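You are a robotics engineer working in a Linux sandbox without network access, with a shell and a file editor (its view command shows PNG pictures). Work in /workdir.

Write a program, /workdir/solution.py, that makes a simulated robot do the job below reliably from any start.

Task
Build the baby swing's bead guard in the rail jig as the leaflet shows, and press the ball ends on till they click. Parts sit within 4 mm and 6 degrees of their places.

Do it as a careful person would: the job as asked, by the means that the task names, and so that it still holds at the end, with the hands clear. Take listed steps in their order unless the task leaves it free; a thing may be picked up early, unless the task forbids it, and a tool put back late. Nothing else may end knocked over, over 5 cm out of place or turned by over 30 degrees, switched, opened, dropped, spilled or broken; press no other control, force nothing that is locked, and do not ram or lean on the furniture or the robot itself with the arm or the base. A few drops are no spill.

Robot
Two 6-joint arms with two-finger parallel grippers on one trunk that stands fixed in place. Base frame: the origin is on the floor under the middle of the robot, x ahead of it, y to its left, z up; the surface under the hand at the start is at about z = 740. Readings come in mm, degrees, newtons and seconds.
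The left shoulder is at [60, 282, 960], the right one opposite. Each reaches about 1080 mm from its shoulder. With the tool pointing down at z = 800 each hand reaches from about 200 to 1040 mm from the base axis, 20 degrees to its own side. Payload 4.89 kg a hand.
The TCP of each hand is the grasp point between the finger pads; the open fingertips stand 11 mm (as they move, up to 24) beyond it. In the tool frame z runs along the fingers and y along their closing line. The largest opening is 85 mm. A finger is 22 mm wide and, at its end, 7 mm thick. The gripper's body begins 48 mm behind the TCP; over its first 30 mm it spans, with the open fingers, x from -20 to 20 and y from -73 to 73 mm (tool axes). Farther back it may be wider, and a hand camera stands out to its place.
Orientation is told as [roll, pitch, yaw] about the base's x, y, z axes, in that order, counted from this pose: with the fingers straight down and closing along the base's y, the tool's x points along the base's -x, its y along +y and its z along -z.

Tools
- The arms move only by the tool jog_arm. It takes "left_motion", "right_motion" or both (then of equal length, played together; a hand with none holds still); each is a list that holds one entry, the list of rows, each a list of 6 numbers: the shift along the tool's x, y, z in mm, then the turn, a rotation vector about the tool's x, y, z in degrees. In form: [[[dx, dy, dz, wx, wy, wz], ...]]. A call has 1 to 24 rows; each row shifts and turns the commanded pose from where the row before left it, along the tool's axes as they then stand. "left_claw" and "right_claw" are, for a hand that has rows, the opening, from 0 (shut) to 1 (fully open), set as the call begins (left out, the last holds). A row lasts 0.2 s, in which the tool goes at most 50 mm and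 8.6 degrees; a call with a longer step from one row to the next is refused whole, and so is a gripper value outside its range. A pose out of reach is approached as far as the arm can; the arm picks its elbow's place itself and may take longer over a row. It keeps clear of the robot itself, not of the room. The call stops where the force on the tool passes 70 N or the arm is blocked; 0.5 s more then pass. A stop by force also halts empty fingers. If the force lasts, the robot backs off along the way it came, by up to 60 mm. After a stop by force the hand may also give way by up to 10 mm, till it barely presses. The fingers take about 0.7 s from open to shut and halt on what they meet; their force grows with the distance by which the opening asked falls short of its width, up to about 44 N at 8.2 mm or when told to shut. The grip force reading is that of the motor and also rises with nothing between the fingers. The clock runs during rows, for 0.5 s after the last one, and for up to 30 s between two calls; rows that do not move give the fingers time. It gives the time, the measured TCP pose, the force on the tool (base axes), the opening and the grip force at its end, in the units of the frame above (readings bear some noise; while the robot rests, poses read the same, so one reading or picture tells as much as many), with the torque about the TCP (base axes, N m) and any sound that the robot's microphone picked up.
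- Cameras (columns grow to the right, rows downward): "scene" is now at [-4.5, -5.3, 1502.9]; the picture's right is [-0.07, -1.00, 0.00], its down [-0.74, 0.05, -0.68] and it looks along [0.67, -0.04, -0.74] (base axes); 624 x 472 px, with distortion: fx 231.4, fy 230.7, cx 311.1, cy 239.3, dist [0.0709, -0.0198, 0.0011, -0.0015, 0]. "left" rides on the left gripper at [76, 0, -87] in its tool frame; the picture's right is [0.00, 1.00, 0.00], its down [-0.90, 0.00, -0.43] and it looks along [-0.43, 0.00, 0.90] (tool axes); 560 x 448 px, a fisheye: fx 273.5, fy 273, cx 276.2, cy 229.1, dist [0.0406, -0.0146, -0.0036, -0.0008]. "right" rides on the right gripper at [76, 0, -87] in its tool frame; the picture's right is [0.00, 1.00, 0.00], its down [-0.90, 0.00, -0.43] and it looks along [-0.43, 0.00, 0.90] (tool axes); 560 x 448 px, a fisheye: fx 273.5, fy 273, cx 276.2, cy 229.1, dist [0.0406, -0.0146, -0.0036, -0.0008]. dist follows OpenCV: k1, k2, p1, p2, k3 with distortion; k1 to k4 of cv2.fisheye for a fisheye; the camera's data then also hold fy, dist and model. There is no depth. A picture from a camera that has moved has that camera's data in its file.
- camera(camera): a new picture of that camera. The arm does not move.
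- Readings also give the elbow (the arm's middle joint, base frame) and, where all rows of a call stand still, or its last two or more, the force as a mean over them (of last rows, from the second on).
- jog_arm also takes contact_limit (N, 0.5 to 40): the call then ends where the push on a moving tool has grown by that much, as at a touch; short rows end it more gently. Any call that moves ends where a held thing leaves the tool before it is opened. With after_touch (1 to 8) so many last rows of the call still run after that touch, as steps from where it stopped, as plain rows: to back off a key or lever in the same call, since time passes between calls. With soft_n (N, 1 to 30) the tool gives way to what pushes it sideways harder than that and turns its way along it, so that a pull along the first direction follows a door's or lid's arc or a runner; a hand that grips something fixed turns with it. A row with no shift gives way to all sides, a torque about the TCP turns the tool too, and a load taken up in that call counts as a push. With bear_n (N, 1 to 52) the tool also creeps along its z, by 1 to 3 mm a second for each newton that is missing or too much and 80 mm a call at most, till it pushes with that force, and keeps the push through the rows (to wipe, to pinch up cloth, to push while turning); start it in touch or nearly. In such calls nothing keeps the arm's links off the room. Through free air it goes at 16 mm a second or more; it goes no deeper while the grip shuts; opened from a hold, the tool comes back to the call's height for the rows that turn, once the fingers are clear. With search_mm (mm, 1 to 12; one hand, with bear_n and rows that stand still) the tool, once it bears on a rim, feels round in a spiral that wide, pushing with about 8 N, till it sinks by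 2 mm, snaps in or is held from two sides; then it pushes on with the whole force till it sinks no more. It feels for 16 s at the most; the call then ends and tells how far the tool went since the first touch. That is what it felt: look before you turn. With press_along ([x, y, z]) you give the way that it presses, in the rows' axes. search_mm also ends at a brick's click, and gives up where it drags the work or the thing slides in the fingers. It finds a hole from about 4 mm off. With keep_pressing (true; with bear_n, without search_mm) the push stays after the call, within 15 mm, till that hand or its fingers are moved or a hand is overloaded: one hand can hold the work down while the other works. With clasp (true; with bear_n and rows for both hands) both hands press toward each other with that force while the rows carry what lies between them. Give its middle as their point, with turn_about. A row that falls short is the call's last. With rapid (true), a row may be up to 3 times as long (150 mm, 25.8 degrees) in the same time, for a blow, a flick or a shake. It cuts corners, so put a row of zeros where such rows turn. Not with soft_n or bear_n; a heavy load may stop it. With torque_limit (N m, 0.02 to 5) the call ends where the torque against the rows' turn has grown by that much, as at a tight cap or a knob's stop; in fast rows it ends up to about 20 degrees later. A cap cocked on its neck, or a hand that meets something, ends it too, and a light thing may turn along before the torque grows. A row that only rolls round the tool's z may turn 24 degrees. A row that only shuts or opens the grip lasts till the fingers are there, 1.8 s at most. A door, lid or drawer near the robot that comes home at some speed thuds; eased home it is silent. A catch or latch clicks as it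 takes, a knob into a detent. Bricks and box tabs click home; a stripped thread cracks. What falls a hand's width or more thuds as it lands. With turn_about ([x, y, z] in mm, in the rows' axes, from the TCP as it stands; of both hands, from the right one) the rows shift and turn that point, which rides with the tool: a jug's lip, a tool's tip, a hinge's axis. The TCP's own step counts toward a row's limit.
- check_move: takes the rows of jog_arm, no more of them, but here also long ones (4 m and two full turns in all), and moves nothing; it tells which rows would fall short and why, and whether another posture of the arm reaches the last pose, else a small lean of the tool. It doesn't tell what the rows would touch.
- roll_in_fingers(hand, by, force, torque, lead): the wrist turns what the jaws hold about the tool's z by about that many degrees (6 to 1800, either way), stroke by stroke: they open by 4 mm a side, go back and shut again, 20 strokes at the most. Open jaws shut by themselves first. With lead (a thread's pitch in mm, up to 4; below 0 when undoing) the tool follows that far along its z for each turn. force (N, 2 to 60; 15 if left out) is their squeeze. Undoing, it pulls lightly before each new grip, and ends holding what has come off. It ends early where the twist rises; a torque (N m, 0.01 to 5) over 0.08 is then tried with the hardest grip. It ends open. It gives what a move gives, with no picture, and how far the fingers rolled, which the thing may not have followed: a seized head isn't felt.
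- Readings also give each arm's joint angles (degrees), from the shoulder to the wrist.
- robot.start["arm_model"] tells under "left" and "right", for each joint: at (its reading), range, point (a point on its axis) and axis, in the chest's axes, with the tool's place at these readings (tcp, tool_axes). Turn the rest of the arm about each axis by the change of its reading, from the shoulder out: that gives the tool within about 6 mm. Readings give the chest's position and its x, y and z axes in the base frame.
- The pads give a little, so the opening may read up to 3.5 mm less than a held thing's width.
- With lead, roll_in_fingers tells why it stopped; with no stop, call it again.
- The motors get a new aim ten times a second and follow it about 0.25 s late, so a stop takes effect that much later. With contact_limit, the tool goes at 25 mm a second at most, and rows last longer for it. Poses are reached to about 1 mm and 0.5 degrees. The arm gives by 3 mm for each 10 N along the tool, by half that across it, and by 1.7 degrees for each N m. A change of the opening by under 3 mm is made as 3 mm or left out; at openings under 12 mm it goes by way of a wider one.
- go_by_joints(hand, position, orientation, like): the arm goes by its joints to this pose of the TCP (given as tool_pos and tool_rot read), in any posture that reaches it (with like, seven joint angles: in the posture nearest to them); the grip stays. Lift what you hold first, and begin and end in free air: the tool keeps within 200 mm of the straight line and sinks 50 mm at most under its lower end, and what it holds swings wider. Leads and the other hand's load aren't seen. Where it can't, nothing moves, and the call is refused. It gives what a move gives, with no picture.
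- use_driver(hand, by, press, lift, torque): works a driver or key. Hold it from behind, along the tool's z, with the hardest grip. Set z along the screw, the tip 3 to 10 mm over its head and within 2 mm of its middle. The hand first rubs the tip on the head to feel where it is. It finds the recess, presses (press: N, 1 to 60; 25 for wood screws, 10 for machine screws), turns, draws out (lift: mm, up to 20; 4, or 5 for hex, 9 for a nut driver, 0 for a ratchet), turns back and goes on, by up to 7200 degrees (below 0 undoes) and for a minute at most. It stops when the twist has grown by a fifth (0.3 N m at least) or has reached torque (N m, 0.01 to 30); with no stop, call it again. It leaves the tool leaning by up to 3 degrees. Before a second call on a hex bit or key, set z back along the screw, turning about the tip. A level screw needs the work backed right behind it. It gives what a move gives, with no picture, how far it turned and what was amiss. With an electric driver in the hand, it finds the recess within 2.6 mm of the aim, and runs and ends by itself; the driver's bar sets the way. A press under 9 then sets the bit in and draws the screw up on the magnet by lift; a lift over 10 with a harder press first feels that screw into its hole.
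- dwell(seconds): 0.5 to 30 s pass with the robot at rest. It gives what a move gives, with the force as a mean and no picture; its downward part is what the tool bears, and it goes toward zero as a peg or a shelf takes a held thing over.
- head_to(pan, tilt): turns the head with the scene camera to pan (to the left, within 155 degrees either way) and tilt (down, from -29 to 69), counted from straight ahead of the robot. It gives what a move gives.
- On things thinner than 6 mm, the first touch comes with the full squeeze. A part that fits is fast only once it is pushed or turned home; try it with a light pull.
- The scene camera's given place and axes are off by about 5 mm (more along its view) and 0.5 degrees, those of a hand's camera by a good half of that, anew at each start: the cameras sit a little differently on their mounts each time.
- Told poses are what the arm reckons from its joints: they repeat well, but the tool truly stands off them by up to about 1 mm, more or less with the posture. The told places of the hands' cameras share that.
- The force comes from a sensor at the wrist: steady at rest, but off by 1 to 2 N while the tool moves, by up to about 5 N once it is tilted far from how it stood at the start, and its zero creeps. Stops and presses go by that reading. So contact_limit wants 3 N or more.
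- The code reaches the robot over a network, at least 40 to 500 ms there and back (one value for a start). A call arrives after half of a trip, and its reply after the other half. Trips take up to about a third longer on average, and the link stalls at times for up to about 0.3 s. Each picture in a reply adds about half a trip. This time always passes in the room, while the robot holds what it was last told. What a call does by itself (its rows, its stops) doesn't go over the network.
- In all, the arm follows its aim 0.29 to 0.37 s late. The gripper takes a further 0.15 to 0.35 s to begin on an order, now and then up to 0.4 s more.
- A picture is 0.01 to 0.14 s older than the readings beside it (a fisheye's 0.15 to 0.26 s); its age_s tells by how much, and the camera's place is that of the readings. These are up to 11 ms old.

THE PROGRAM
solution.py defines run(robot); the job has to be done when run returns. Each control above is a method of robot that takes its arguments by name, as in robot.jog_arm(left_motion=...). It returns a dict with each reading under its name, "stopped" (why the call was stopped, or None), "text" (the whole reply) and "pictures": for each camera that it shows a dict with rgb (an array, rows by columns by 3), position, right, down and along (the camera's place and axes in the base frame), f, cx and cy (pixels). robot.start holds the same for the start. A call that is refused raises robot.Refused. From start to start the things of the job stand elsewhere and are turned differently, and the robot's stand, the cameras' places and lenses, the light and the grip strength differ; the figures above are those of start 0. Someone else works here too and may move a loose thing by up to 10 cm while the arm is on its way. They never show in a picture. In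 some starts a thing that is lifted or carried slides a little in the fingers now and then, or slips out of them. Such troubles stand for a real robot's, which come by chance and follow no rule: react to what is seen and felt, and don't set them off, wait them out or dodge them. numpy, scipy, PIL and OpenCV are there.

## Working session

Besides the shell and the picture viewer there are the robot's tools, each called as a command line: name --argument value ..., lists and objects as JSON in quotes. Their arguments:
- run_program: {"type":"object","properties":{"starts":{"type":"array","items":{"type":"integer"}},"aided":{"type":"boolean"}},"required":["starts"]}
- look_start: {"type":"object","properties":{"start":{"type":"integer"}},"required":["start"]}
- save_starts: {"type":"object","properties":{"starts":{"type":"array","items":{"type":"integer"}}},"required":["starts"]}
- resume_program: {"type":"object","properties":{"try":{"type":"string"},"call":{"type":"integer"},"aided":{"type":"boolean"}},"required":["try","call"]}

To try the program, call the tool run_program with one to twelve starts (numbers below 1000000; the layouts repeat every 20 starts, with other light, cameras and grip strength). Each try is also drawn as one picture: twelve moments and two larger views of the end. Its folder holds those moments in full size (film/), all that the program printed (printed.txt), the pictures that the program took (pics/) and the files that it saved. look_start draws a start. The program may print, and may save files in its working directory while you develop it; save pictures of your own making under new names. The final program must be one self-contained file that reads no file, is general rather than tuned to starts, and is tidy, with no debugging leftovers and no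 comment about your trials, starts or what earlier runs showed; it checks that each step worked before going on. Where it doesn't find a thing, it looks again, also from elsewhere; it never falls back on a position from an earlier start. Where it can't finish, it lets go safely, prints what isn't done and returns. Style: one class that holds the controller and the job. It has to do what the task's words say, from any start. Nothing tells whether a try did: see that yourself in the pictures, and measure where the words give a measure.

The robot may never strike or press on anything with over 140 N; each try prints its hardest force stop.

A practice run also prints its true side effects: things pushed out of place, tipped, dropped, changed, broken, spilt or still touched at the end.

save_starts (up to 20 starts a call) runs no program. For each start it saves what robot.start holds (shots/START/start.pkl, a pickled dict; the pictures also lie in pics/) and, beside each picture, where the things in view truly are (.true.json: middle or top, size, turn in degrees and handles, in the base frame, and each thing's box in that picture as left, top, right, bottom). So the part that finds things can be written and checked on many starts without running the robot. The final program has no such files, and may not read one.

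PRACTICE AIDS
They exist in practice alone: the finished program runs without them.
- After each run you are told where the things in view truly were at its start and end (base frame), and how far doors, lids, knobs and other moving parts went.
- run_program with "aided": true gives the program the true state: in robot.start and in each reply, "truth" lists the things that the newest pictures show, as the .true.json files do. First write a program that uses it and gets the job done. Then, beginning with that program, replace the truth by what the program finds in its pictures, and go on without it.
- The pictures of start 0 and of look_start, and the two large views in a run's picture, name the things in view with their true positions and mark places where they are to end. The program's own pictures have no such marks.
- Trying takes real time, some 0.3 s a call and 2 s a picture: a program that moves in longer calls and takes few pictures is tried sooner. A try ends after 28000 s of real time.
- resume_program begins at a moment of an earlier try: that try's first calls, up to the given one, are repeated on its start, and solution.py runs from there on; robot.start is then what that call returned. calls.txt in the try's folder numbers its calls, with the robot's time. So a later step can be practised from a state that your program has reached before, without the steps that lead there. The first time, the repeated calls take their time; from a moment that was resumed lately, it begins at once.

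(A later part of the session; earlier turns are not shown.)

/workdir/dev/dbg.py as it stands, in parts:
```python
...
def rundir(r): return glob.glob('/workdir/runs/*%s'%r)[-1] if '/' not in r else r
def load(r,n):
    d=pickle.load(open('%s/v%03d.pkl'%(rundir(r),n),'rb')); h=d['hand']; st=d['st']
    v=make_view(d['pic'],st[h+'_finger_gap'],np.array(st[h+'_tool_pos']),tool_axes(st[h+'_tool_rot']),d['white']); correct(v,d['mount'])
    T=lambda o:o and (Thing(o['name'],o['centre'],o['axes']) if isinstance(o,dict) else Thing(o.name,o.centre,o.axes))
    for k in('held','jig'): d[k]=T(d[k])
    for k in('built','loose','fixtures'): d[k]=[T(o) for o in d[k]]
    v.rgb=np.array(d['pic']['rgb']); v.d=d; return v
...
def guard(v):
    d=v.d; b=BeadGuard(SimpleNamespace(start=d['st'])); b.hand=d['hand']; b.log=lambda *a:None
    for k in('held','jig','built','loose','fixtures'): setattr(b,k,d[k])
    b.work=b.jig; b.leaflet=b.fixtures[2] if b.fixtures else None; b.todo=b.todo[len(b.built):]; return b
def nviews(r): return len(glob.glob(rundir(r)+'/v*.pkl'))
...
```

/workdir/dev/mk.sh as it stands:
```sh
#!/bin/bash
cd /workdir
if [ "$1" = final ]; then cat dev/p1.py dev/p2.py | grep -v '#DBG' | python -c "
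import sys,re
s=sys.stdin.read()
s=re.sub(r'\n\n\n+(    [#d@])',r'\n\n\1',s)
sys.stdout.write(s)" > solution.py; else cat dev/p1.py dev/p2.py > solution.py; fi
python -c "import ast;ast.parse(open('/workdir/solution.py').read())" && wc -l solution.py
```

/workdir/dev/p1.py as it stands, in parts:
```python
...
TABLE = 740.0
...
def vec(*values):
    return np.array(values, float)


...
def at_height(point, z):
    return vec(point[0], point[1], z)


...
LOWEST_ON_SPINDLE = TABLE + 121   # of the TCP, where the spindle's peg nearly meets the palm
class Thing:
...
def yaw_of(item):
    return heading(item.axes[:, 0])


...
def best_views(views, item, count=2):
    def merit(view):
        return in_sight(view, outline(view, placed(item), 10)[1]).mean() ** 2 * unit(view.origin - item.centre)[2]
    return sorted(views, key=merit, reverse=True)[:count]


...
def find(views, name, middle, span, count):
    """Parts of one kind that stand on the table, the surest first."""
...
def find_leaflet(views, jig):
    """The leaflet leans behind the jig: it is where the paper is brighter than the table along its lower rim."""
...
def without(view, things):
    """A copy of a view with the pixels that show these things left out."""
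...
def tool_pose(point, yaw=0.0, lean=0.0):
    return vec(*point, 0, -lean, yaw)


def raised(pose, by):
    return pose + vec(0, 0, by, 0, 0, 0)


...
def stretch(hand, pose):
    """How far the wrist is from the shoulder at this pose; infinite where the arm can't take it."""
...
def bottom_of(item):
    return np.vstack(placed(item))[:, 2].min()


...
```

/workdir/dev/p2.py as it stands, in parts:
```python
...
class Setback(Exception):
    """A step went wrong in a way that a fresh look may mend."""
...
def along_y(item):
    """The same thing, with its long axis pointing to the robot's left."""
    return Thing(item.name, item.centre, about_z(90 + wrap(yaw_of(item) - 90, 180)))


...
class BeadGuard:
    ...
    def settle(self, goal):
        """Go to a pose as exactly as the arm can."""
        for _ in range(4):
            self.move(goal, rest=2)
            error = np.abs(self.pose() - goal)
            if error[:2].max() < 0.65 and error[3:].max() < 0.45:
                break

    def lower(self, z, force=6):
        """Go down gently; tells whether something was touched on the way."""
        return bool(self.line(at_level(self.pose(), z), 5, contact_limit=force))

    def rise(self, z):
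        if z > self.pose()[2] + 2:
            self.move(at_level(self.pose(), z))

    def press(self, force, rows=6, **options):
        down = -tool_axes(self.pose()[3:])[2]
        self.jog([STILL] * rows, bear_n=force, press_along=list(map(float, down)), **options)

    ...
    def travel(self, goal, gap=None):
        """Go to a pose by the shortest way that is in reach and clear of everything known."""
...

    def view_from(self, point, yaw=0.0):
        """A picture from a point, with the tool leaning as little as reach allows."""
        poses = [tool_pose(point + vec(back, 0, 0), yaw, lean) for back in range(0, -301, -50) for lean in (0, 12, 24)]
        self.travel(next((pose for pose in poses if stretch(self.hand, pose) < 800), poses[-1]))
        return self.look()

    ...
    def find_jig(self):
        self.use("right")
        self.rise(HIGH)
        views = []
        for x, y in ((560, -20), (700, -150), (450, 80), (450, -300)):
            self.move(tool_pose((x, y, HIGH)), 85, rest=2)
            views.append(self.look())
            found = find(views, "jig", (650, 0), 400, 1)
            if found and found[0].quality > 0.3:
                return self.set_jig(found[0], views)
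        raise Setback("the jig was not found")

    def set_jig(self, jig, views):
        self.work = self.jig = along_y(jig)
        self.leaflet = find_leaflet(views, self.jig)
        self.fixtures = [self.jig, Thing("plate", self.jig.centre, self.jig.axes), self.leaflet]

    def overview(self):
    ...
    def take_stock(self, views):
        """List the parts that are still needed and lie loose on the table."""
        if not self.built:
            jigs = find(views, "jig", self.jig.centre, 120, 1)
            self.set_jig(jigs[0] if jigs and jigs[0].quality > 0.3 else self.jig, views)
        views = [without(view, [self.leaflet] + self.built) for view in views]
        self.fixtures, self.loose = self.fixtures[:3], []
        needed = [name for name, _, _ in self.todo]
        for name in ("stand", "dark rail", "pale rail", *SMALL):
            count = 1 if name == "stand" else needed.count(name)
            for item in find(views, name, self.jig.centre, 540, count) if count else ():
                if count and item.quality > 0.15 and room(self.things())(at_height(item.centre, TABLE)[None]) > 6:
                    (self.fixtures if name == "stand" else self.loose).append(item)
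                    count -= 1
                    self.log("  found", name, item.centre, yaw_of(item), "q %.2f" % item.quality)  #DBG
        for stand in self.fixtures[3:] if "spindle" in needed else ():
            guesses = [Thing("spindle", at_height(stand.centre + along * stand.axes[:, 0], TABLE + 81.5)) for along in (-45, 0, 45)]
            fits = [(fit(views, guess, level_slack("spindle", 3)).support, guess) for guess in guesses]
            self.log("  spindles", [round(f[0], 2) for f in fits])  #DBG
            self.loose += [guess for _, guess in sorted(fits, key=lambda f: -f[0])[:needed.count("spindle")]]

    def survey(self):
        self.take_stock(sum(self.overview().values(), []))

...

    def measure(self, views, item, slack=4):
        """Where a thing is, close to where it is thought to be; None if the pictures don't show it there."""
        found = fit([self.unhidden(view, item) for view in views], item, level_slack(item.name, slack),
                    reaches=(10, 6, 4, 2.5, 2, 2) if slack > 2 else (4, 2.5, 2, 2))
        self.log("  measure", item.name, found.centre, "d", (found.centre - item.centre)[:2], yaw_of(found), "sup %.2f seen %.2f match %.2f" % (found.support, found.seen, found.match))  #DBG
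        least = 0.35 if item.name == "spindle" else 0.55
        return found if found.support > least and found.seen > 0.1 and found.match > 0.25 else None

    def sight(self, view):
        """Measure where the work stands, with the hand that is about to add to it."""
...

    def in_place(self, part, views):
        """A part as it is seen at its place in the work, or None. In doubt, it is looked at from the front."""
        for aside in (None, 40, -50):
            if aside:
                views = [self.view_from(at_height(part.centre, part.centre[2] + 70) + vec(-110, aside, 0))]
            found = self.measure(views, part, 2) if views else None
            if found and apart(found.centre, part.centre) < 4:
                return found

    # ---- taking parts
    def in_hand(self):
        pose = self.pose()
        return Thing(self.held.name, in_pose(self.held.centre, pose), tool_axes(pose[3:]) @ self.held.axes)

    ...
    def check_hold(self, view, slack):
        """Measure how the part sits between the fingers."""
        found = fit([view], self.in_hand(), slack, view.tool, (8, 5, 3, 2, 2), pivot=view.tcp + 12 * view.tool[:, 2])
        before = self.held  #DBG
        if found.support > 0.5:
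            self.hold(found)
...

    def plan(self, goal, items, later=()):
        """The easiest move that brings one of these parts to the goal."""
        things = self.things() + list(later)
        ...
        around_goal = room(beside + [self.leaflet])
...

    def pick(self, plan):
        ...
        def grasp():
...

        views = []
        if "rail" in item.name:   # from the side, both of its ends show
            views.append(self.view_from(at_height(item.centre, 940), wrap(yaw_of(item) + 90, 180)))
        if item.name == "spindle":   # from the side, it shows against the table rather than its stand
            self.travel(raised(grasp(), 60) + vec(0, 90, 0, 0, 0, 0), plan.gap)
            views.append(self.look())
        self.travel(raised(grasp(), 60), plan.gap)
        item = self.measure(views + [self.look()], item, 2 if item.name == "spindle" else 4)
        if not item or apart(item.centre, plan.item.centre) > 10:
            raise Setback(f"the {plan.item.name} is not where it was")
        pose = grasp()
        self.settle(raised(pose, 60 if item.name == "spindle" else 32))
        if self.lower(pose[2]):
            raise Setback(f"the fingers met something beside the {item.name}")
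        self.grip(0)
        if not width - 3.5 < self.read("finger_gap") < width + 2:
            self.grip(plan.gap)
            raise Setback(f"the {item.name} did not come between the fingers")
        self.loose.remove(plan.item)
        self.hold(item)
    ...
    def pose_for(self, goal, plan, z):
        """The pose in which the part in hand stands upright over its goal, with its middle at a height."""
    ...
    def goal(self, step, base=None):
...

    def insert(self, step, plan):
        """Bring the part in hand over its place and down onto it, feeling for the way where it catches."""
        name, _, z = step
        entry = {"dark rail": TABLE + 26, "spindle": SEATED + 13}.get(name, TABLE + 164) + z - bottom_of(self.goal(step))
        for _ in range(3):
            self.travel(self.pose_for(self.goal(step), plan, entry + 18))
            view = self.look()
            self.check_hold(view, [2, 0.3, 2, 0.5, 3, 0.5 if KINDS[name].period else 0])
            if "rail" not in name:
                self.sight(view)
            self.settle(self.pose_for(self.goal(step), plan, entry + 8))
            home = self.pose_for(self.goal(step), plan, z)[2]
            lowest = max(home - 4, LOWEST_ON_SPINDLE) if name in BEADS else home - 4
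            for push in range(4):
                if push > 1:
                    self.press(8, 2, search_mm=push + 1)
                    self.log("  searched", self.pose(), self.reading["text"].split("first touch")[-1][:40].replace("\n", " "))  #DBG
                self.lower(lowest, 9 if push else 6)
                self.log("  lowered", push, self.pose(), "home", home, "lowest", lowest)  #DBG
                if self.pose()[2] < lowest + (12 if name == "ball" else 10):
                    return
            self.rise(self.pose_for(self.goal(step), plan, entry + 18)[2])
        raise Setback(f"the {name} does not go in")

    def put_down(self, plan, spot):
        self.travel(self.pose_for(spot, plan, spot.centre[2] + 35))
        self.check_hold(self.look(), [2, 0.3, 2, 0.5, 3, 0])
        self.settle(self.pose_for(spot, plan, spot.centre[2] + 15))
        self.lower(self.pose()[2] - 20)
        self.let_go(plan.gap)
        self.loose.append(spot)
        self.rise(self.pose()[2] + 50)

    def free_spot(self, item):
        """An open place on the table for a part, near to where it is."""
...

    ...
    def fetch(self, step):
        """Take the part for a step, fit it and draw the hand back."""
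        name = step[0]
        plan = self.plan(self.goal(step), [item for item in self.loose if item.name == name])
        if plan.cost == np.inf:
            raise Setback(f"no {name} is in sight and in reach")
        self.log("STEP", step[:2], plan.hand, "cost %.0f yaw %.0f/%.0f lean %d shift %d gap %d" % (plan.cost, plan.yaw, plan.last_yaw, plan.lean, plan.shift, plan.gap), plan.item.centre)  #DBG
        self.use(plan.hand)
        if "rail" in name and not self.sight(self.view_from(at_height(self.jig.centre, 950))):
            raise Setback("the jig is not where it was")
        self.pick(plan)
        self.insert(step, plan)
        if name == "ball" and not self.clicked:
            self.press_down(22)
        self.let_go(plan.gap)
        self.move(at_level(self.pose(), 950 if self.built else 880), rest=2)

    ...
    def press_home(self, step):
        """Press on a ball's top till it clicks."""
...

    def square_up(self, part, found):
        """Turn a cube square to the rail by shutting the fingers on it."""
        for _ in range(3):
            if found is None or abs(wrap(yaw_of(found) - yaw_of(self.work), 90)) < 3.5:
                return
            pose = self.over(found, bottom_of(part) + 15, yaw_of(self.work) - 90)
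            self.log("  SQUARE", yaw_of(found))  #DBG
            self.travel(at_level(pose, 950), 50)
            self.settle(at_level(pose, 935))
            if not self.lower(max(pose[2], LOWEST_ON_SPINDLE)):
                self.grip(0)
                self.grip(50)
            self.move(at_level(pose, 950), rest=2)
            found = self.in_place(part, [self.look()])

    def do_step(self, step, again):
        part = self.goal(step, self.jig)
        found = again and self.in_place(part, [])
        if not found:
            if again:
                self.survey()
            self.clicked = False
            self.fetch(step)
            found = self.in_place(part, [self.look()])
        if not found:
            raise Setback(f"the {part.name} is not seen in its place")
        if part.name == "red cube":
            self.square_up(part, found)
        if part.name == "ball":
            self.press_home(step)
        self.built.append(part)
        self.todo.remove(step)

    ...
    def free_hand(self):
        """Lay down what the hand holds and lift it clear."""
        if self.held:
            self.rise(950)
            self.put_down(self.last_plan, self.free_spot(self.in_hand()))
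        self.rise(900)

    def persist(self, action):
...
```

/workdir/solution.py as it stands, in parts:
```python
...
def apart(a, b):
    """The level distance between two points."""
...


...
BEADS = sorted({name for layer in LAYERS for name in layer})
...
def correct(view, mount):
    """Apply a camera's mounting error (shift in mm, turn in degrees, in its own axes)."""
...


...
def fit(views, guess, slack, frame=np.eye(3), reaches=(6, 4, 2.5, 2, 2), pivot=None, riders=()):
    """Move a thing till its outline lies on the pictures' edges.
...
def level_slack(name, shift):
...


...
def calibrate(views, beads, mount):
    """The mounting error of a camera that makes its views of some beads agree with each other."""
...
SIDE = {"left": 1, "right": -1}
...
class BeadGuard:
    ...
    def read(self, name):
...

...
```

View /workdir/v.png

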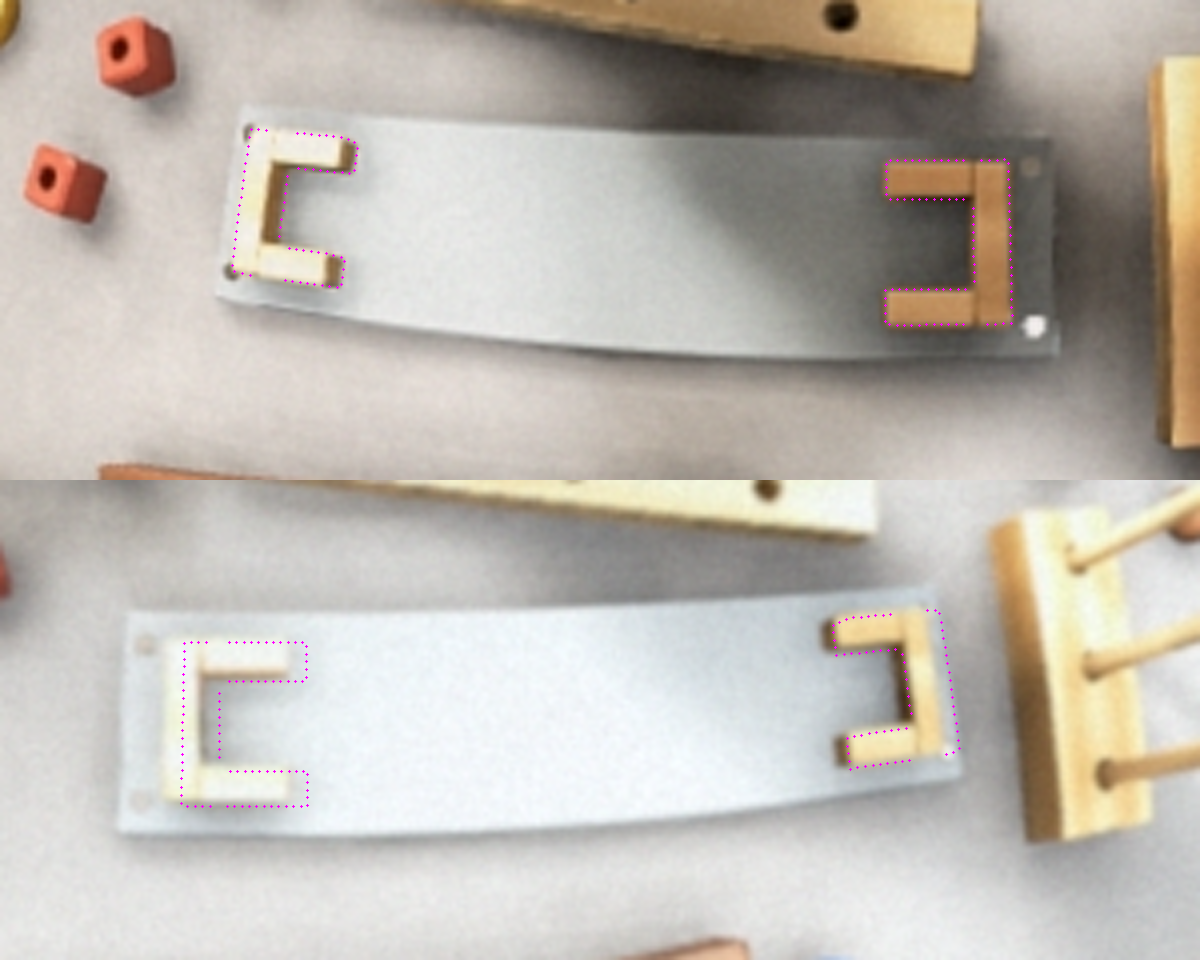

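```bash
cd /workdir/dev; cat > /tmp/x.py <<'E'
import sys; sys.path.insert(0,'/workdir/dev')
from dbg import *
for r in sorted(glob.glob('/workdir/runs/01[789]*')):
    m={}
    for n in range(nviews(r),10,-1):
        d=pickle.load(open('%s/v%03d.pkl'%(r,n),'rb')); m.setdefault(d['hand'],d['mount'])
        if len(m)==2: break
    print(r[-7:],*[(h,np.round(m[h],2).tolist()) for h in sorted(m)])
E
python /tmp/x.py; grep -v travel ../runs/019_start12/log.txt | sed -n 1,100p | grep -v found | cut -c1-170
```

```text
_start0 ('left', [0.64, 1.73, -1.66, 0.28, 0.11, -0.22]) ('right', [1.48, 0.01, 1.17, -0.29, -0.09, 0.15])
_start1 ('left', [-1.15, -3.08, -1.42, -0.05, 0.22, -0.05]) ('right', [2.1, 1.58, 7.09, 0.09, 0.36, 0.22])
_start2 ('left', [2.47, 1.47, -0.17, 0.21, 0.09, 0.15]) ('right', [0.01, -2.19, 1.36, 0.07, 0.21, 0.06])
start11 ('left', [-1.1, -1.25, -0.05, 0.09, 0.18, -0.2]) ('right', [-1.56, 2.0, 0.19, 0.01, 0.26, 0.01])
_start3 ('left', [-0.78, -1.07, -4.22, 0.05, 0.2, -0.05]) ('right', [4.17, -1.78, 1.09, -0.15, -0.1, 0.57])
_start4 ('left', [-0.14, 0.23, -1.45, -0.34, 0.06, 0.04]) ('right', [0.55, 2.43, 7.37, -0.15, -0.38, 0.31])
_start5 ('left', [-0.45, 3.52, -0.42, -0.08, 0.36, 0.06]) ('right', [0.56, -2.12, 1.48, -0.18, 0.03, 0.39])
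_start6 ('left', [0.05, 2.22, 1.34, -0.09, -0.15, -0.14]) ('right', [-1.45, 1.64, 1.52, -0.14, 0.19, -0.24])
_start7 ('left', [1.45, -0.41, 0.48, -0.47, 0.27, -0.02]) ('right', [1.74, -3.24, -3.47, 0.19, 0.2, -0.05])
start10 ('left', [-0.03, -0.86, -1.54, 0.05, 0.16, 0.29]) ('right', [-2.18, 3.14, -1.73, 0.12, 0.15, 0.23])
start12 ('left', [0.83, -2.62, -2.95, -0.28, -0.35, -0.05]) ('right', [2.86, 0.64, 1.75, -0.09, 0.37, 0.03])
start13 ('left', [0.68, 0.91, 3.99, 0.38, -0.18, 0.15]) ('right', [-0.51, 2.15, -2.76, 0.22, 0.21, 0.15])
start14 ('left', [-5.44, 1.56, -2.7, 0.05, 0.24, -0.42]) ('right', [-0.52, 1.3, -1.08, -0.07, -0.39, 0.25])
start15 ('left', [-0.35, -0.4, -1.09, -0.42, 0.1, 0.23]) ('right', [1.36, -2.76, -2.87, -0.27, 0.33, -0.04])
start16 ('left', [-0.31, -0.85, -5.95, -0.04, 0.22, 0.02]) ('right', [-2.96, 0.95, -7.13, -0.06, 0.11, 0.1])
start17 ('left', [2.01, -1.1, 3.58, -0.16, 0.02, -0.1]) ('right', [-0.88, -2.43, -2.36, 0.02, -0.06, 0.21])
start18 ('left', [-2.09, -0.6, -1.2, -0.27, 0.1, -0.06]) ('right', [0.18, 1.05, 3.71, -0.07, 0.27, 0.23])
start19 ('left', [1.17, -2.23, -4.12, -0.07, 0.03, -0.03]) ('right', [-0.06, 0.15, -3.17, -0.1, 0.19, -0.29])
start21 ('left', [0.53, 1.72, 2.76, -0.04, 0.27, 0.06]) ('right', [-0.84, -1.18, 1.77, -0.59, 0.22, -0.16])
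_start8 ('left', [-0.6, 2.05, -1.4, -0.08, 0.07, 0.21]) ('right', [0.45, -1.27, -0.48, -0.33, 0.27, 0.02])
_start9 ('left', [1.45, 2.58, 0.76, -0.12, 0.32, -0.04]) ('right', [0.33, -0.82, 5.8, -0.13, 0.1, -0.08])
4   view 1
7   view 2
10   view 3
13   view 4
16   view 5
21   view 6
24   view 7
27   view 8
30   view 9
30   spindles [0.49, 0.35, 0.32]
37   view 10
41   view 11
49   view 12
55   view 13
58   view 14
61   view 15
71   view 16
76   view 17
83   view 18
90   view 19
93   view 20
96   view 21
96   spindles [0.61, 0.71, 0.71]
96 STEP ('dark rail', 0) left cost 4 yaw -83/-90 lean 0 shift 0 gap 44 [485.3,101.7,753.0]
109   view 22
109   sight [600.1,29.9,759.0] 89.9 sup 0.97 seen 1.00
113   view 23
119   view 24
119   measure dark rail [485.3,100.9,753.0] d [0.1,-0.9] 96.6 sup 0.86 seen 1.00 match 0.95
126   view 25
126   hold [1.7,0.1,16.7] d [1.3,0.1,0.0] [0.0,0.0,0.0] sup 0.82 seen 0.54 gap 30.0
129   view 26
129   hold [1.3,-0.1,18.2] d [-0.4,-0.3,1.5] [0.0,0.2,-0.1] sup 0.77 seen 0.55 gap 30.0
133   heard None stopped in row 6 (left hand): the force on the tool changed by as much as was asked; the c [600.7,28.4,789.7,-0.1,-0.9,-89.7] [-0.3, 0.1, 0.7] 30.0
133   lowered 0 [600.7,28.4,789.7,-0.1,-0.9,-89.7] home 783.2 lowest 779.2
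135   heard None stopped in row 3 (left hand): the force on the tool changed by as much as was asked; the c [600.8,28.3,789.7,0.0,-0.8,-89.7] [0.2, 0.3, 0.4] 30.0
135   lowered 1 [600.8,28.3,789.7,0.0,-0.8,-89.7] home 783.2 lowest 779.2
142   heard None stopped in row 2 (left hand): it sank and bears again, or is held from two sides; the comm [600.5,29.4,781.8,-0.8,1.4,-89.5] [-0.5, 0.0, 1.4] 30.0
142   searched [600.5,29.4,781.8,-0.8,1.4,-89.5] : [-0.4, 0.9, -8.2] chest position: [0.2
143   lowered 2 [600.7,29.4,781.8,-0.6,1.4,-89.7] home 783.2 lowest 779.2
147   view 27
147   measure dark rail [600.6,30.6,765.0] d [2.0,6.8] 89.8 sup 0.79 seen 1.00 match 0.93
153   view 28
153   measure dark rail [601.0,24.8,765.0] d [2.4,1.0] 89.9 sup 0.75 seen 0.36 match 0.80
153 STEP ('spindle', 80) left cost 0 yaw 0/0 lean 0 shift 0 gap 24 [550.5,-191.1,821.5]
157   view 29
162   view 30
162   measure spindle [550.5,-190.9,821.5] d [0.0,0.2] 0.0 sup 0.47 seen 1.00 match 0.80
175   view 31
175   hold [-0.7,-0.2,49.6] d [-0.2,-0.2,1.3] [0.2,-0.3,0.0] sup 0.73 seen 0.54 gap 10.1
175   sight [600.4,30.7,759.0] 90.0 sup 0.75 seen 0.95
181   heard None stopped in row 7 (left hand): the force on the tool changed by as much as was asked; the c [601.0,110.5,878.6,0.2,0.9,0.0] [-0.6, 0.1, 0.2] 10.1
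181   lowered 0 [601.0,110.5,878.6,0.2,0.9,0.0] home 880.1 lowest 876.1
184   view 32
184   measure spindle [599.3,104.9,830.5] d [0.7,1.0] 90.0 sup 0.24 seen 1.00 match 0.52
188   view 33
188   measure spindle [598.6,103.8,830.5] d [0.0,0.0] 90.0 sup 0.00 seen 0.00 match 0.00
190   view 34
190   measure spindle [598.6,103.8,830.5] d [0.0,0.0] 90.0 sup 0.00 seen 0.00 match 0.00
190 SETBACK the spindle is not seen in its place
193   view 35
193   measure spindle [598.6,103.8,830.5] d [0.0,0.0] 90.0 sup 0.00 seen 0.00 match 0.00
195   view 36
195   measure spindle [598.6,103.8,830.5] d [0.0,0.0] 90.0 sup 0.00 seen 0.00 match 0.00
```

```bash
cd /workdir/dev; cat > t8.py <<'E'
import sys; sys.path.insert(0,'/workdir/dev')
from dbg import *
import solution
def tour(r):
    log=open(r+'/log.txt').read().split('\n'); ns=[]; k=0
    for l in log:
        if ' view ' in l and k<2: ns.append((int(l.split()[-1]),k))
        if 'spindles' in l: k+=1
    first=[n for n,k in ns if k==0][-8:]; second=[n for n,k in ns if k==1]
    return [load(r,n) for n in first],[load(r,n) for n in second]
if __name__=='__main__':
    r=rundir(sys.argv[1]); A,B=tour(r); b=guard(B[0]); beads=[i for i in b.loose if i.name in BEADS]
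    T=[t for v in A+B for t in v.d['truth']]
    for h in SIDE:
        V=[v for v in A+B if v.d['hand']==h]
        m=calibrate(V,beads,np.zeros(6)); print(h,m.round(2))
        for v in V:
            correct(v,m); o=[]
            for bd in beads:
                if np.linalg.norm(bd.centre-v.origin)<420:
                    t=min(T,key=lambda t:apart(t['centre'],bd.centre))
                    f=fit([v],bd,level_slack(bd.name,8),reaches=(12,8,4,2.5,2))
                    if f.seen>.97: o.append('%s%s %.2f%s'%(bd.name[0],(f.centre-t['centre'])[:2].round(1).tolist(),f.support,'' if f.support>.8 else '!'))
            print(np.round(v.d['st'][h+'_tool_pos']),np.round(v.d['st'][h+'_tool_rot']),*o)
E
python t8.py 019_start12
```

```text
left [ 0.72 -2.63 -2.95 -0.29 -0.32 -0.07]
[ 428.  134. 1049.] [0. 0. 0.] g[0.6, -0.9] 1.00
[ 639.  134. 1051.] [0. 0. 0.] r[-0.4, -0.3] 0.97 r[0.2, -0.0] 0.89
[ 718.  365. 1050.] [0. 0. 0.] p[-0.5, -1.0] 1.00 r[-0.7, -0.5] 0.97 r[0.2, -0.9] 0.97 y[0.5, 0.1] 0.90
[ 469.  353. 1050.] [0. 0. 0.] p[1.1, -0.5] 0.94 p[-0.0, -0.2] 0.85
[597. 279. 838.] [0. 0. 0.] p[0.3, -0.3] 0.85 r[-0.4, -0.5] 0.96 r[0.2, -0.8] 0.97
[597. 280. 838.] [ 0.  0. 90.] p[-0.1, -0.4] 0.92 p[0.4, 0.1] 1.00 r[0.2, -0.4] 0.97 r[-0.4, -0.3] 0.94 r[0.2, -0.1] 0.87
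[597. 279. 838.] [  0.  -0. -90.] p[0.1, -0.6] 0.94 p[1.1, 0.0] 0.94 p[0.8, -0.1] 0.96 r[-0.1, -0.2] 0.87 y[0.4, -0.2] 0.87
[647. 359. 883.] [ 0. -0. -0.] p[-0.3, -0.5] 0.98 r[0.4, -0.4] 1.00 r[0.3, -0.4] 0.80! r[0.8, -0.1] 0.85 y[0.5, -0.2] 1.00
[648. 199. 884.] [-0. -0. -0.] r[0.4, -0.7] 1.00 r[-0.4, -0.2] 0.93 r[0.3, -0.4] 0.91 y[0.3, 0.1] 0.98
[548. 280. 923.] [ 0.  0. -0.] g[1.0, 0.1] 0.94 p[0.3, -0.8] 0.94 p[0.6, -0.2] 1.00 p[0.0, 0.2] 0.93 r[0.4, -1.0] 1.00 r[-0.2, -0.3] 0.98 r[0.1, -0.9] 0.93 y[1.1, -0.1] 1.00
right [ 2.88  0.66  1.74 -0.09  0.37  0.02]
[ 429.  -86. 1050.] [0. 0. 0.] b[0.6, -0.1] 1.00 b[0.1, -0.7] 1.00
[ 639.  -86. 1051.] [0. 0. 0.] b[0.0, 0.2] 1.00
[ 718. -316. 1049.] [0. 0. 0.] b[0.4, -1.0] 0.91 g[1.3, 1.6] 0.70!
[ 469. -307. 1050.] [0. 0. 0.] b[-0.0, -0.2] 1.00
[ 414. -177.  836.] [-0. -0.  0.] b[0.1, -0.3] 0.90
[ 414. -177.  837.] [ 0. -0. 90.] b[-0.0, -0.4] 0.97
[ 414. -177.  837.] [ -0.  -0. -90.] b[0.3, -0.1] 0.98 b[-0.1, -0.0] 1.00 g[-1.0, 0.2] 0.56!
[464. -98. 883.] [ 0. -0.  0.] b[0.3, 0.0] 1.00 b[0.1, -0.3] 0.98 g[0.8, -0.2] 0.92 g[0.7, -0.8] 0.62!
[ 464. -257.  884.] [ 0.  0. -0.] b[0.2, 0.1] 1.00 b[-0.0, -0.2] 1.00 g[-0.6, -0.5] 0.78!
[ 364. -178.  924.] [ 0.  0. -0.] b[-0.2, -0.5] 0.98 g[0.6, 0.0] 0.93
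```

```bash
cd /workdir/dev; cat > /tmp/x.py <<'E'
import sys; sys.path.insert(0,'/workdir/dev')
from t8 import *
for r in sorted(glob.glob('/workdir/runs/01[789]*'))[int(sys.argv[1])::2]:
    A,B=tour(r); v=load(r,1); j=guard(B[0]).jig; o=[]
    for V in ([v],[v,A[0]],[v]+A[:3],A):
        F=find(V,'jig',(650,0),400,1)
        good=[f for f in F if apart(f.centre,j.centre)<15]; bad=[f for f in F if f not in good]
        o.append('%s/%.2f'%(good and 'q%.2f s%.2f m%.2f'%(good[0].quality,good[0].support,good[0].match),bad[0].quality if bad else 0))
    print(r[-7:],*o,sep=' | ',flush=True)
E
(python /tmp/x.py 0 > /tmp/a.txt 2>&1 & python /tmp/x.py 1 > /tmp/b.txt 2>&1; wait); cat /tmp/a.txt /tmp/b.txt
```

```text
_start0 | q0.79 s0.98 m0.89/0.12 | q0.78 s0.98 m0.89/0.09 | q0.71 s0.98 m0.79/0.07 | q0.71 s0.98 m0.79/0.07
_start2 | q0.68 s0.92 m0.88/0.06 | q0.68 s0.92 m0.88/0.03 | q0.65 s0.95 m0.75/0.03 | q0.73 s0.98 m0.86/0.02
_start3 | q0.52 s0.81 m0.85/0.06 | q0.60 s0.94 m0.86/0.09 | q0.57 s0.90 m0.76/0.09 | q0.56 s0.90 m0.76/0.04
_start5 | q0.78 s0.97 m0.89/0.10 | q0.79 s0.97 m0.89/0.05 | q0.75 s0.97 m0.89/0.05 | q0.78 s1.00 m0.86/0.06
_start7 | q0.49 s0.82 m0.81/0.09 | q0.50 s0.82 m0.81/0.09 | q0.53 s0.88 m0.75/0.14 | q0.73 s0.96 m0.89/0.10
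start12 | q0.52 s0.85 m0.81/0.08 | q0.54 s0.98 m0.67/0.08 | q0.48 s0.85 m0.81/0.04 | q0.34 s0.85 m0.53/0.04
start14 | q0.63 s0.94 m0.85/0.07 | q0.70 s1.00 m0.84/0.05 | q0.74 s1.00 m0.77/0.12 | q0.73 s1.00 m0.77/0.02
start16 | q0.22 s0.58 m0.70/0.06 | q0.39 s0.79 m0.80/0.06 | q0.32 s0.69 m0.73/0.07 | q0.53 s0.82 m0.92/0.07
start18 | q0.28 s0.86 m0.77/0.08 | q0.54 s0.97 m0.73/0.11 | q0.54 s0.93 m0.70/0.12 | q0.59 s0.96 m0.71/0.07
start21 | q0.64 s0.89 m0.88/0.06 | q0.64 s0.89 m0.88/0.06 | q0.67 s0.96 m0.76/0.09 | q0.64 s0.95 m0.76/0.07
_start9 | q0.43 s0.73 m0.83/0.11 | q0.42 s0.73 m0.82/0.10 | q0.39 s0.73 m0.82/0.11 | q0.72 s0.96 m0.90/0.08
_start1 | q0.34 s0.65 m0.87/0.05 | q0.42 s0.78 m0.85/0.07 | q0.40 s0.74 m0.78/0.05 | q0.61 s0.88 m0.87/0.03
start11 | q0.79 s0.97 m0.93/0.10 | q0.78 s0.97 m0.93/0.10 | q0.74 s0.96 m0.93/0.09 | q0.64 s0.93 m0.76/0.07
_start4 | q0.40 s0.73 m0.85/0.06 | q0.44 s0.78 m0.88/0.09 | q0.39 s0.75 m0.70/0.07 | q0.74 s0.96 m0.95/0.05
_start6 | q0.56 s1.00 m0.88/0.04 | q0.60 s0.97 m0.81/0.04 | q0.63 s0.95 m0.76/0.05 | q0.61 s0.95 m0.76/0.04
start10 | q0.57 s0.87 m0.86/0.07 | q0.57 s0.87 m0.86/0.05 | q0.54 s0.85 m0.77/0.09 | q0.76 s0.98 m0.89/0.04
start13 | q0.64 s0.88 m0.89/0.10 | q0.65 s0.88 m0.89/0.10 | q0.62 s0.88 m0.89/0.08 | q0.64 s0.89 m0.92/0.03
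start15 | q0.28 s0.70 m0.65/0.05 | q0.42 s0.84 m0.77/0.04 | q0.56 s0.94 m0.71/0.07 | q0.73 s1.00 m0.82/0.08
start17 | q0.42 s0.75 m0.83/0.06 | q0.70 s0.99 m0.90/0.07 | q0.72 s0.99 m0.80/0.08 | q0.72 s0.98 m0.80/0.08
start19 | q0.58 s0.86 m0.88/0.08 | q0.58 s0.86 m0.88/0.08 | q0.61 s0.91 m0.80/0.09 | q0.65 s0.92 m0.80/0.08
_start8 | q0.41 s0.79 m0.75/0.06 | q0.60 s0.98 m0.88/0.07 | q0.59 s0.93 m0.76/0.09 | q0.63 s0.93 m0.76/0.04
```

```bash
cd /workdir/dev; cat > t9.py <<'E'
import sys; sys.path.insert(0,'/workdir/dev')
from dbg import *
import re,collections
R=collections.defaultdict(list)
for r in sorted(sum((glob.glob('/workdir/runs/%s*'%p) for p in sys.argv[1:]),[])):
    log=[l for l in open(r+'/log.txt').read().split('\n') if 'travel' not in l and ' view ' not in l and 'heard' not in l]
    for i,l in enumerate(log):
        m=re.search(r'measure ([a-z ]+) \[.*sup ([\d.]+) seen ([\d.]+) match ([\d.]+)',l)
        if m:
            prev=log[i-1]; k='pick' if ('STEP' in prev or 'MOVE' in prev or 'sight' in prev) else 'placed' if ('lowered' in prev or 'pressed' in prev) else 'again'
            R[k+' '+m.group(1)].append([float(x) for x in m.groups()[1:]])
        m=re.search(r'(hold|sight) .*sup ([\d.]+) seen ([\d.]+)',l)
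        if m: R[m.group(1)].append([float(x) for x in m.groups()[1:]]+[0])
for k in sorted(R):
    a=np.array(R[k]); print('%-22s n%3d'%(k,len(a)),'sup',np.sort(a[:,0])[:4],np.median(a[:,0]).round(2),'seen',np.sort(a[:,1])[:2],'match',np.sort(a[:,2])[:3])
E
python t9.py 018 019
```

```text
again ball             n  9 sup [0.29 0.3  0.64 0.65] 0.83 seen [0.3  0.49] match [0.26 0.33 0.83]
again dark rail        n  3 sup [0.06 0.12 0.75] 0.12 seen [0.3  0.33] match [0.  0.  0.8]
again plain barrel     n 29 sup [0.18 0.28 0.28 0.29] 0.53 seen [0.31 0.31] match [0.59 0.82 0.83]
again spindle          n 16 sup [0. 0. 0. 0.] 0.0 seen [0. 0.] match [0. 0. 0.]
hold                   n635 sup [0.28 0.37 0.39 0.39] 0.84 seen [0.44 0.45] match [0. 0. 0.]
pick ball              n 49 sup [0.06 0.68 0.71 0.73] 0.9 seen [1. 1.] match [0.13 0.87 0.88]
pick blue barrel       n 52 sup [0.66 0.67 0.71 0.71] 0.83 seen [1. 1.] match [0.76 0.79 0.8 ]
pick dark rail         n 19 sup [0.37 0.8  0.83 0.85] 0.87 seen [0.93 0.94] match [0.43 0.81 0.88]
pick green disc        n 34 sup [0.56 0.86 0.87 0.87] 0.95 seen [1. 1.] match [0.59 0.6  0.62]
pick pale rail         n 16 sup [0.75 0.82 0.83 0.83] 0.87 seen [0.91 0.91] match [0.66 0.86 0.87]
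pick plain barrel      n 59 sup [0.12 0.31 0.47 0.53] 0.74 seen [0.31 0.33] match [0.61 0.66 0.68]
pick red cube          n 51 sup [0.82 0.83 0.83 0.84] 0.93 seen [1. 1.] match [0.82 0.84 0.86]
pick spindle           n 58 sup [0.12 0.16 0.17 0.33] 0.56 seen [0.98 1.  ] match [0.33 0.52 0.53]
pick yellow disc       n 17 sup [0.89 0.93 0.94 0.96] 0.98 seen [1. 1.] match [0.55 0.57 0.59]
placed ball            n 48 sup [0.38 0.46 0.47 0.47] 0.68 seen [0.43 0.49] match [0.71 0.73 0.75]
placed blue barrel     n 51 sup [0.71 0.75 0.76 0.78] 0.93 seen [0.65 0.66] match [0.75 0.76 0.78]
placed dark rail       n 18 sup [0.69 0.7  0.7  0.72] 0.74 seen [0.93 0.94] match [0.89 0.89 0.9 ]
placed green disc      n 34 sup [0.83 0.84 0.84 0.86] 0.94 seen [0.84 0.84] match [0.68 0.71 0.72]
placed pale rail       n 16 sup [0.69 0.7  0.79 0.8 ] 0.86 seen [0.65 0.67] match [0.3  0.56 0.63]
placed plain barrel    n 51 sup [0.32 0.35 0.36 0.36] 0.88 seen [0.63 0.64] match [0.82 0.82 0.82]
placed red cube        n 51 sup [0.74 0.76 0.78 0.8 ] 0.96 seen [0.71 0.71] match [0.81 0.88 0.88]
placed spindle         n 53 sup [0.24 0.56 0.72 0.74] 0.83 seen [1. 1.] match [0.52 0.71 0.76]
placed yellow disc     n 17 sup [0.88 0.94 0.98 0.98] 1.0 seen [0.73 0.75] match [0.54 0.55 0.56]
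sight                  n364 sup [0.4  0.42 0.42 0.42] 0.71 seen [0.37 0.37] match [0. 0. 0.]
```

```bash
cd /workdir; python - <<'E'
s=open('dev/p2.py').read()
def rep(a,b):
    global s
    assert s.count(a)==1,(s.count(a),a)
    s=s.replace(a,b)
rep('''    def view_from(self, point, yaw=0.0):
        """A picture from a point, with the tool leaning as little as reach allows."""
        poses = [tool_pose(point + vec(back, 0, 0), yaw, lean) for back in range(0, -301, -50) for lean in (0, 12, 24)]
        self.travel(next((pose for pose in poses if stretch(self.hand, pose) < 800), poses[-1]))
''','''    def view_from(self, point, yaw=0.0, leans=(0, 12, 24)):
        """A picture from as near to a point as reach allows."""
        poses = [tool_pose(point + vec(back, 0, 0), yaw, lean) for back in range(0, -301, -50) for lean in leans]
        self.travel(next((pose for pose in poses if stretch(self.hand, pose) < 800), poses[-1]))
''')
rep('''            if found and found[0].quality > 0.3:
                return self.set_jig(found[0], views)
        raise Setback("the jig was not found")

    def set_jig(self, jig, views):
        self.work = self.jig = along_y(jig)
        self.leaflet = find_leaflet(views, self.jig)
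        self.fixtures = [self.jig, Thing("plate", self.jig.centre, self.jig.axes), self.leaflet]
''','''            if found and found[0].quality > 0.22:
                self.leaflet = find_leaflet(views, found[0])
                return self.set_jig(found[0])
        raise Setback("the jig was not found")

    def set_jig(self, jig):
        self.work = self.jig = along_y(jig)
        self.fixtures[:3] = [self.jig, Thing("plate", self.jig.centre, self.jig.axes), self.leaflet]
''')
rep('''            jigs = find(views, "jig", self.jig.centre, 120, 1)
            self.set_jig(jigs[0] if jigs and jigs[0].quality > 0.3 else self.jig, views)
        views = [without(view, [self.leaflet] + self.built) for view in views]
''','''            jig = fit(best_views(views, self.jig, 4), self.jig, level_slack("jig", 5), reaches=(10, 6, 4, 2.5, 2))
            self.leaflet = find_leaflet(views, self.jig)
            self.set_jig(jig if jig.support > 0.4 else self.jig)
            self.log("  jig", jig.centre, "sup %.2f" % jig.support)  #DBG
        views = [without(view, [self.leaflet, self.goal(self.todo[0])] + self.built) for view in views]
''')
rep('''            guesses = [Thing("spindle", at_height(stand.centre + along * stand.axes[:, 0], TABLE + 81.5)) for along in (-45, 0, 45)]
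            fits = [(fit(views, guess, level_slack("spindle", 3)).support, guess) for guess in guesses]
            self.log("  spindles", [round(f[0], 2) for f in fits])  #DBG
            self.loose += [guess for _, guess in sorted(fits, key=lambda f: -f[0])[:needed.count("spindle")]]
''','''            places = [at_height(stand.centre + along * stand.axes[:, 0], TABLE + 81.5) for along in (-45, 0, 45)]
            spindles = [Thing("spindle", place) for place in places]
            for item in spindles:
                item.quality = fit(views, item, level_slack("spindle", 3)).support
            self.log("  spindles", [round(f.quality, 2) for f in spindles])  #DBG
            self.loose += sorted(spindles, key=lambda item: -item.quality)[:needed.count("spindle")]
''')
rep('''    def measure(self, views, item, slack=4):''','''    def measure(self, views, item, slack, least):''')
rep('''        least = 0.35 if item.name == "spindle" else 0.55
''','')
rep('''    def in_place(self, part, views):
        """A part as it is seen at its place in the work, or None. In doubt, it is looked at from the front."""
        for aside in (None, 40, -50):
            if aside:
                views = [self.view_from(at_height(part.centre, part.centre[2] + 70) + vec(-110, aside, 0))]
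            found = self.measure(views, part, 2) if views else None
            if found and apart(found.centre, part.centre) < 4:
                return found
''','''    def in_place(self, step, least=0.55, from_here=True):
        """A step's part as it is seen at its place in the work, or None. In doubt, it is looked at from the front."""
        part = self.goal(step)
        front = at_height(part.centre, max(part.centre[2] + 106, 950))
        looks = [partial(self.view_from, front + vec(-75, aside, 0), 0, (35,)) for aside in (40, -50)]
        for look in [self.look] * from_here + looks:
            found = self.measure([look()], part, 2, least)
            if found and apart(found.centre, part.centre) < 4.5:
                return found
''')
rep('''        item = self.measure(views + [self.look()], item, 2 if item.name == "spindle" else 4)
        if not item or apart(item.centre, plan.item.centre) > 10:
            raise Setback(f"the {plan.item.name} is not where it was")
        pose = grasp()
''','''        slack, least = (2, 0.4) if item.name == "spindle" else (4, 0.55)
        found = self.measure(views + [self.look()], item, slack, least)
        if not found:
            found = self.measure([self.view_from(at_height(item.centre, 950) + vec(20, 40, 0))], item, slack, least)
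        if not found or apart(item.centre, found.centre) > 10:
            raise Setback(f"the {item.name} is not where it was")
        item = found
        pose = grasp()
        self.travel(raised(pose, 60))
''')
rep('''    def insert(self, step, plan):''','''    def feel_down(self, lowest, play=10):
        """Go down to a height, feeling for the way where the part catches; tells whether it got there."""
        for push in range(4):
            if push > 1:
                self.press(8, 2, search_mm=push + 1)
                self.log("  searched", self.pose(), self.reading["text"].split("first touch")[-1][:40].replace("\\n", " "))  #DBG
            self.lower(lowest, 9 if push else 6)
            self.log("  lowered", push, self.pose(), "lowest", lowest)  #DBG
            if self.pose()[2] < lowest + play:
                return True
        return False

    def insert(self, step, plan):''')
rep('''"""Bring the part in hand over its place and down onto it, feeling for the way where it catches."""''','''"""Bring the part in hand over its place and down onto it."""''')
rep('''            home = self.pose_for(self.goal(step), plan, z)[2]
            lowest = max(home - 4, LOWEST_ON_SPINDLE) if name in BEADS else home - 4
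            for push in range(4):
                if push > 1:
                    self.press(8, 2, search_mm=push + 1)
                    self.log("  searched", self.pose(), self.reading["text"].split("first touch")[-1][:40].replace("\\n", " "))  #DBG
                self.lower(lowest, 9 if push else 6)
                self.log("  lowered", push, self.pose(), "home", home, "lowest", lowest)  #DBG
                if self.pose()[2] < lowest + (12 if name == "ball" else 10):
                    return
''','''            lowest = self.pose_for(self.goal(step), plan, z - 4)[2]
            if self.feel_down(max(lowest, LOWEST_ON_SPINDLE) if name in BEADS else lowest, 12 if name == "ball" else 10):
                return
''')
rep('''        self.travel(self.pose_for(spot, plan, spot.centre[2] + 35))
        self.check_hold(self.look(), [2, 0.3, 2, 0.5, 3, 0])
        self.settle(self.pose_for(spot, plan, spot.centre[2] + 15))
        self.lower(self.pose()[2] - 20)
''','''        self.travel(self.pose_for(spot, plan, spot.centre[2] + 45))
        self.check_hold(self.look(), [2, 0.3, 2, 0.5, 3, 0])
        self.settle(self.pose_for(spot, plan, spot.centre[2] + 30))
        self.feel_down(self.pose()[2] - 35, 14)
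''')
rep('''        if "rail" in name and not self.sight(self.view_from(at_height(self.jig.centre, 950))):
            raise Setback("the jig is not where it was")
''','''        if "rail" in name and not any(self.sight(self.view_from(at_height(self.jig.centre, 950) + vec(back, 0, 0)))
                                      for back in (0, 60, -60)):
            raise Setback("the jig is not where it was")
        if not self.built:
            self.set_jig(self.work)
''')
rep('''    def square_up(self, part, found):''','''    def square_up(self, step, found):''')
rep('''bottom_of(part) + 15, yaw_of(self.work) - 90)''','''bottom_of(found) + 15, yaw_of(self.work) - 90)''')
rep('''            found = self.in_place(part, [self.look()])

    def do_step(self, step, again):
        part = self.goal(step, self.jig)
        found = again and self.in_place(part, [])
        if not found:
            if again:
                self.survey()
            self.clicked = False
            self.fetch(step)
            found = self.in_place(part, [self.look()])
        if not found:
            raise Setback(f"the {part.name} is not seen in its place")
        if part.name == "red cube":
            self.square_up(part, found)
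        if part.name == "ball":
            self.press_home(step)
        self.built.append(part)
''','''            found = self.in_place(step)

    def review(self, step):
        """After a setback: survey the table anew and see whether the step's part is in its place after all."""
        self.survey()
        loose = [item for item in self.loose if item.name == step[0] and item.quality > 0.35]
        missing = len(loose) < sum(name == step[0] for name, _, _ in self.todo)
        return self.in_place(step, 0.35 if missing else 0.65, from_here=False)

    def do_step(self, step, again):
        found = again and self.review(step)
        if not found:
            self.clicked = False
            self.fetch(step)
            found = self.in_place(step)
        if not found:
            raise Setback(f"the {step[0]} is not seen in its place")
        if step[0] == "red cube":
            self.square_up(step, found)
        if step[0] == "ball":
            self.press_home(step)
        self.built.append(self.goal(step, self.jig))
''')
rep('''            self.rise(950)
            self.put_down(self.last_plan, self.free_spot(self.in_hand()))
''','''            self.rise(950)
            source = self.last_plan.item
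            self.put_down(self.last_plan, source if source.name == "spindle" else self.free_spot(self.in_hand()))
''')
open('dev/p2.py','w').write(s)
E
dev/mk.sh; cd dev; cat > /tmp/x.py <<'E'
import sys; sys.path.insert(0,'/workdir/dev')
from dbg import *
import re
r='/workdir/runs/019_start12'
log=[l for l in open(r+'/log.txt').read().split('\n') if 'travel' not in l]; ns=[]
for i,l in enumerate(log):
    if ' view ' in l: ns.append(int(l.split()[-1]))
    if 'spindles' in l and len(ns)>25:
        V=[load(r,n) for n in ns[-8:]]; b=guard(V[0]); b.log=lambda *a:('spindles' in a[0]) and print(l,'->',*a); b.take_stock(V)
    if 'measure spindle' in l and '821.5' in l:
        v=load(r,ns[-1]); b=guard(v); c=eval(l.split()[3]); g=min(b.loose,key=lambda o:apart(o.centre,c))
        print(l[:100],'-> %.2f'%fit([load(r,ns[-2]),v],g,level_slack('spindle',2),reaches=(4,2.5,2,2)).support)
E
python /tmp/x.py
```

```text
1143 solution.py
162   measure spindle [550.5,-190.9,821.5] d [0.0,0.2] 0.0 sup 0.47 seen 1.00 match 0.80 -> 0.62
223   spindles [0.65, 0.67, 0.2] ->   spindles [0.69, 0.77, 0.28]
238   measure spindle [595.4,-192.3,821.5] d [-0.1,0.1] 0.0 sup 0.56 seen 1.00 match 0.80 -> 0.66
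407   spindles [0.61, 0.25, 0.23] ->   spindles [0.64, 0.36, 0.29]
422   measure spindle [640.1,-193.1,821.5] d [-0.8,0.6] 0.0 sup 0.68 seen 1.00 match 0.81 -> 0.67
611   spindles [0.27, 0.19, 0.21] ->   spindles [0.34, 0.25, 0.26]
629   measure spindle [641.3,-193.4,821.5] d [0.8,0.5] 0.0 sup 0.17 seen 1.00 match 0.33 -> 0.16
665   spindles [0.22, 0.18, 0.24] ->   spindles [0.24, 0.25, 0.29]
683   measure spindle [553.0,-191.7,821.5] d [1.8,-0.2] 0.0 sup 0.16 seen 1.00 match 0.52 -> 0.23
718   spindles [0.23, 0.24, 0.24] ->   spindles [0.32, 0.31, 0.29]
734   measure spindle [551.6,-191.2,821.5] d [0.3,-0.1] 0.0 sup 0.12 seen 1.00 match 0.53 -> 0.27
```

```bash
cd /workdir; python - <<'E'
s=open('dev/p2.py').read()
def rep(a,b):
    global s
    assert s.count(a)==1,(s.count(a),a)
    s=s.replace(a,b)
rep('''level_slack("spindle", 3)).support
''','''level_slack("spindle", 3)).support ** 2
''')
rep('item.quality > 0.35]','item.quality > 0.25]')
rep('''            found = self.measure([self.view_from(at_height(item.centre, 950) + vec(20, 40, 0))], item, slack, least)
''','''            found = self.measure([self.view_from(at_height(item.centre, 950) + vec(20, 40, 0))], item, slack, least)
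            self.travel(raised(grasp(), 60))
''')
rep('''        pose = grasp()
        self.travel(raised(pose, 60))
''','''        pose = grasp()
''')
open('dev/p2.py','w').write(s)
E
dev/mk.sh
```

```text
1143 solution.py
```

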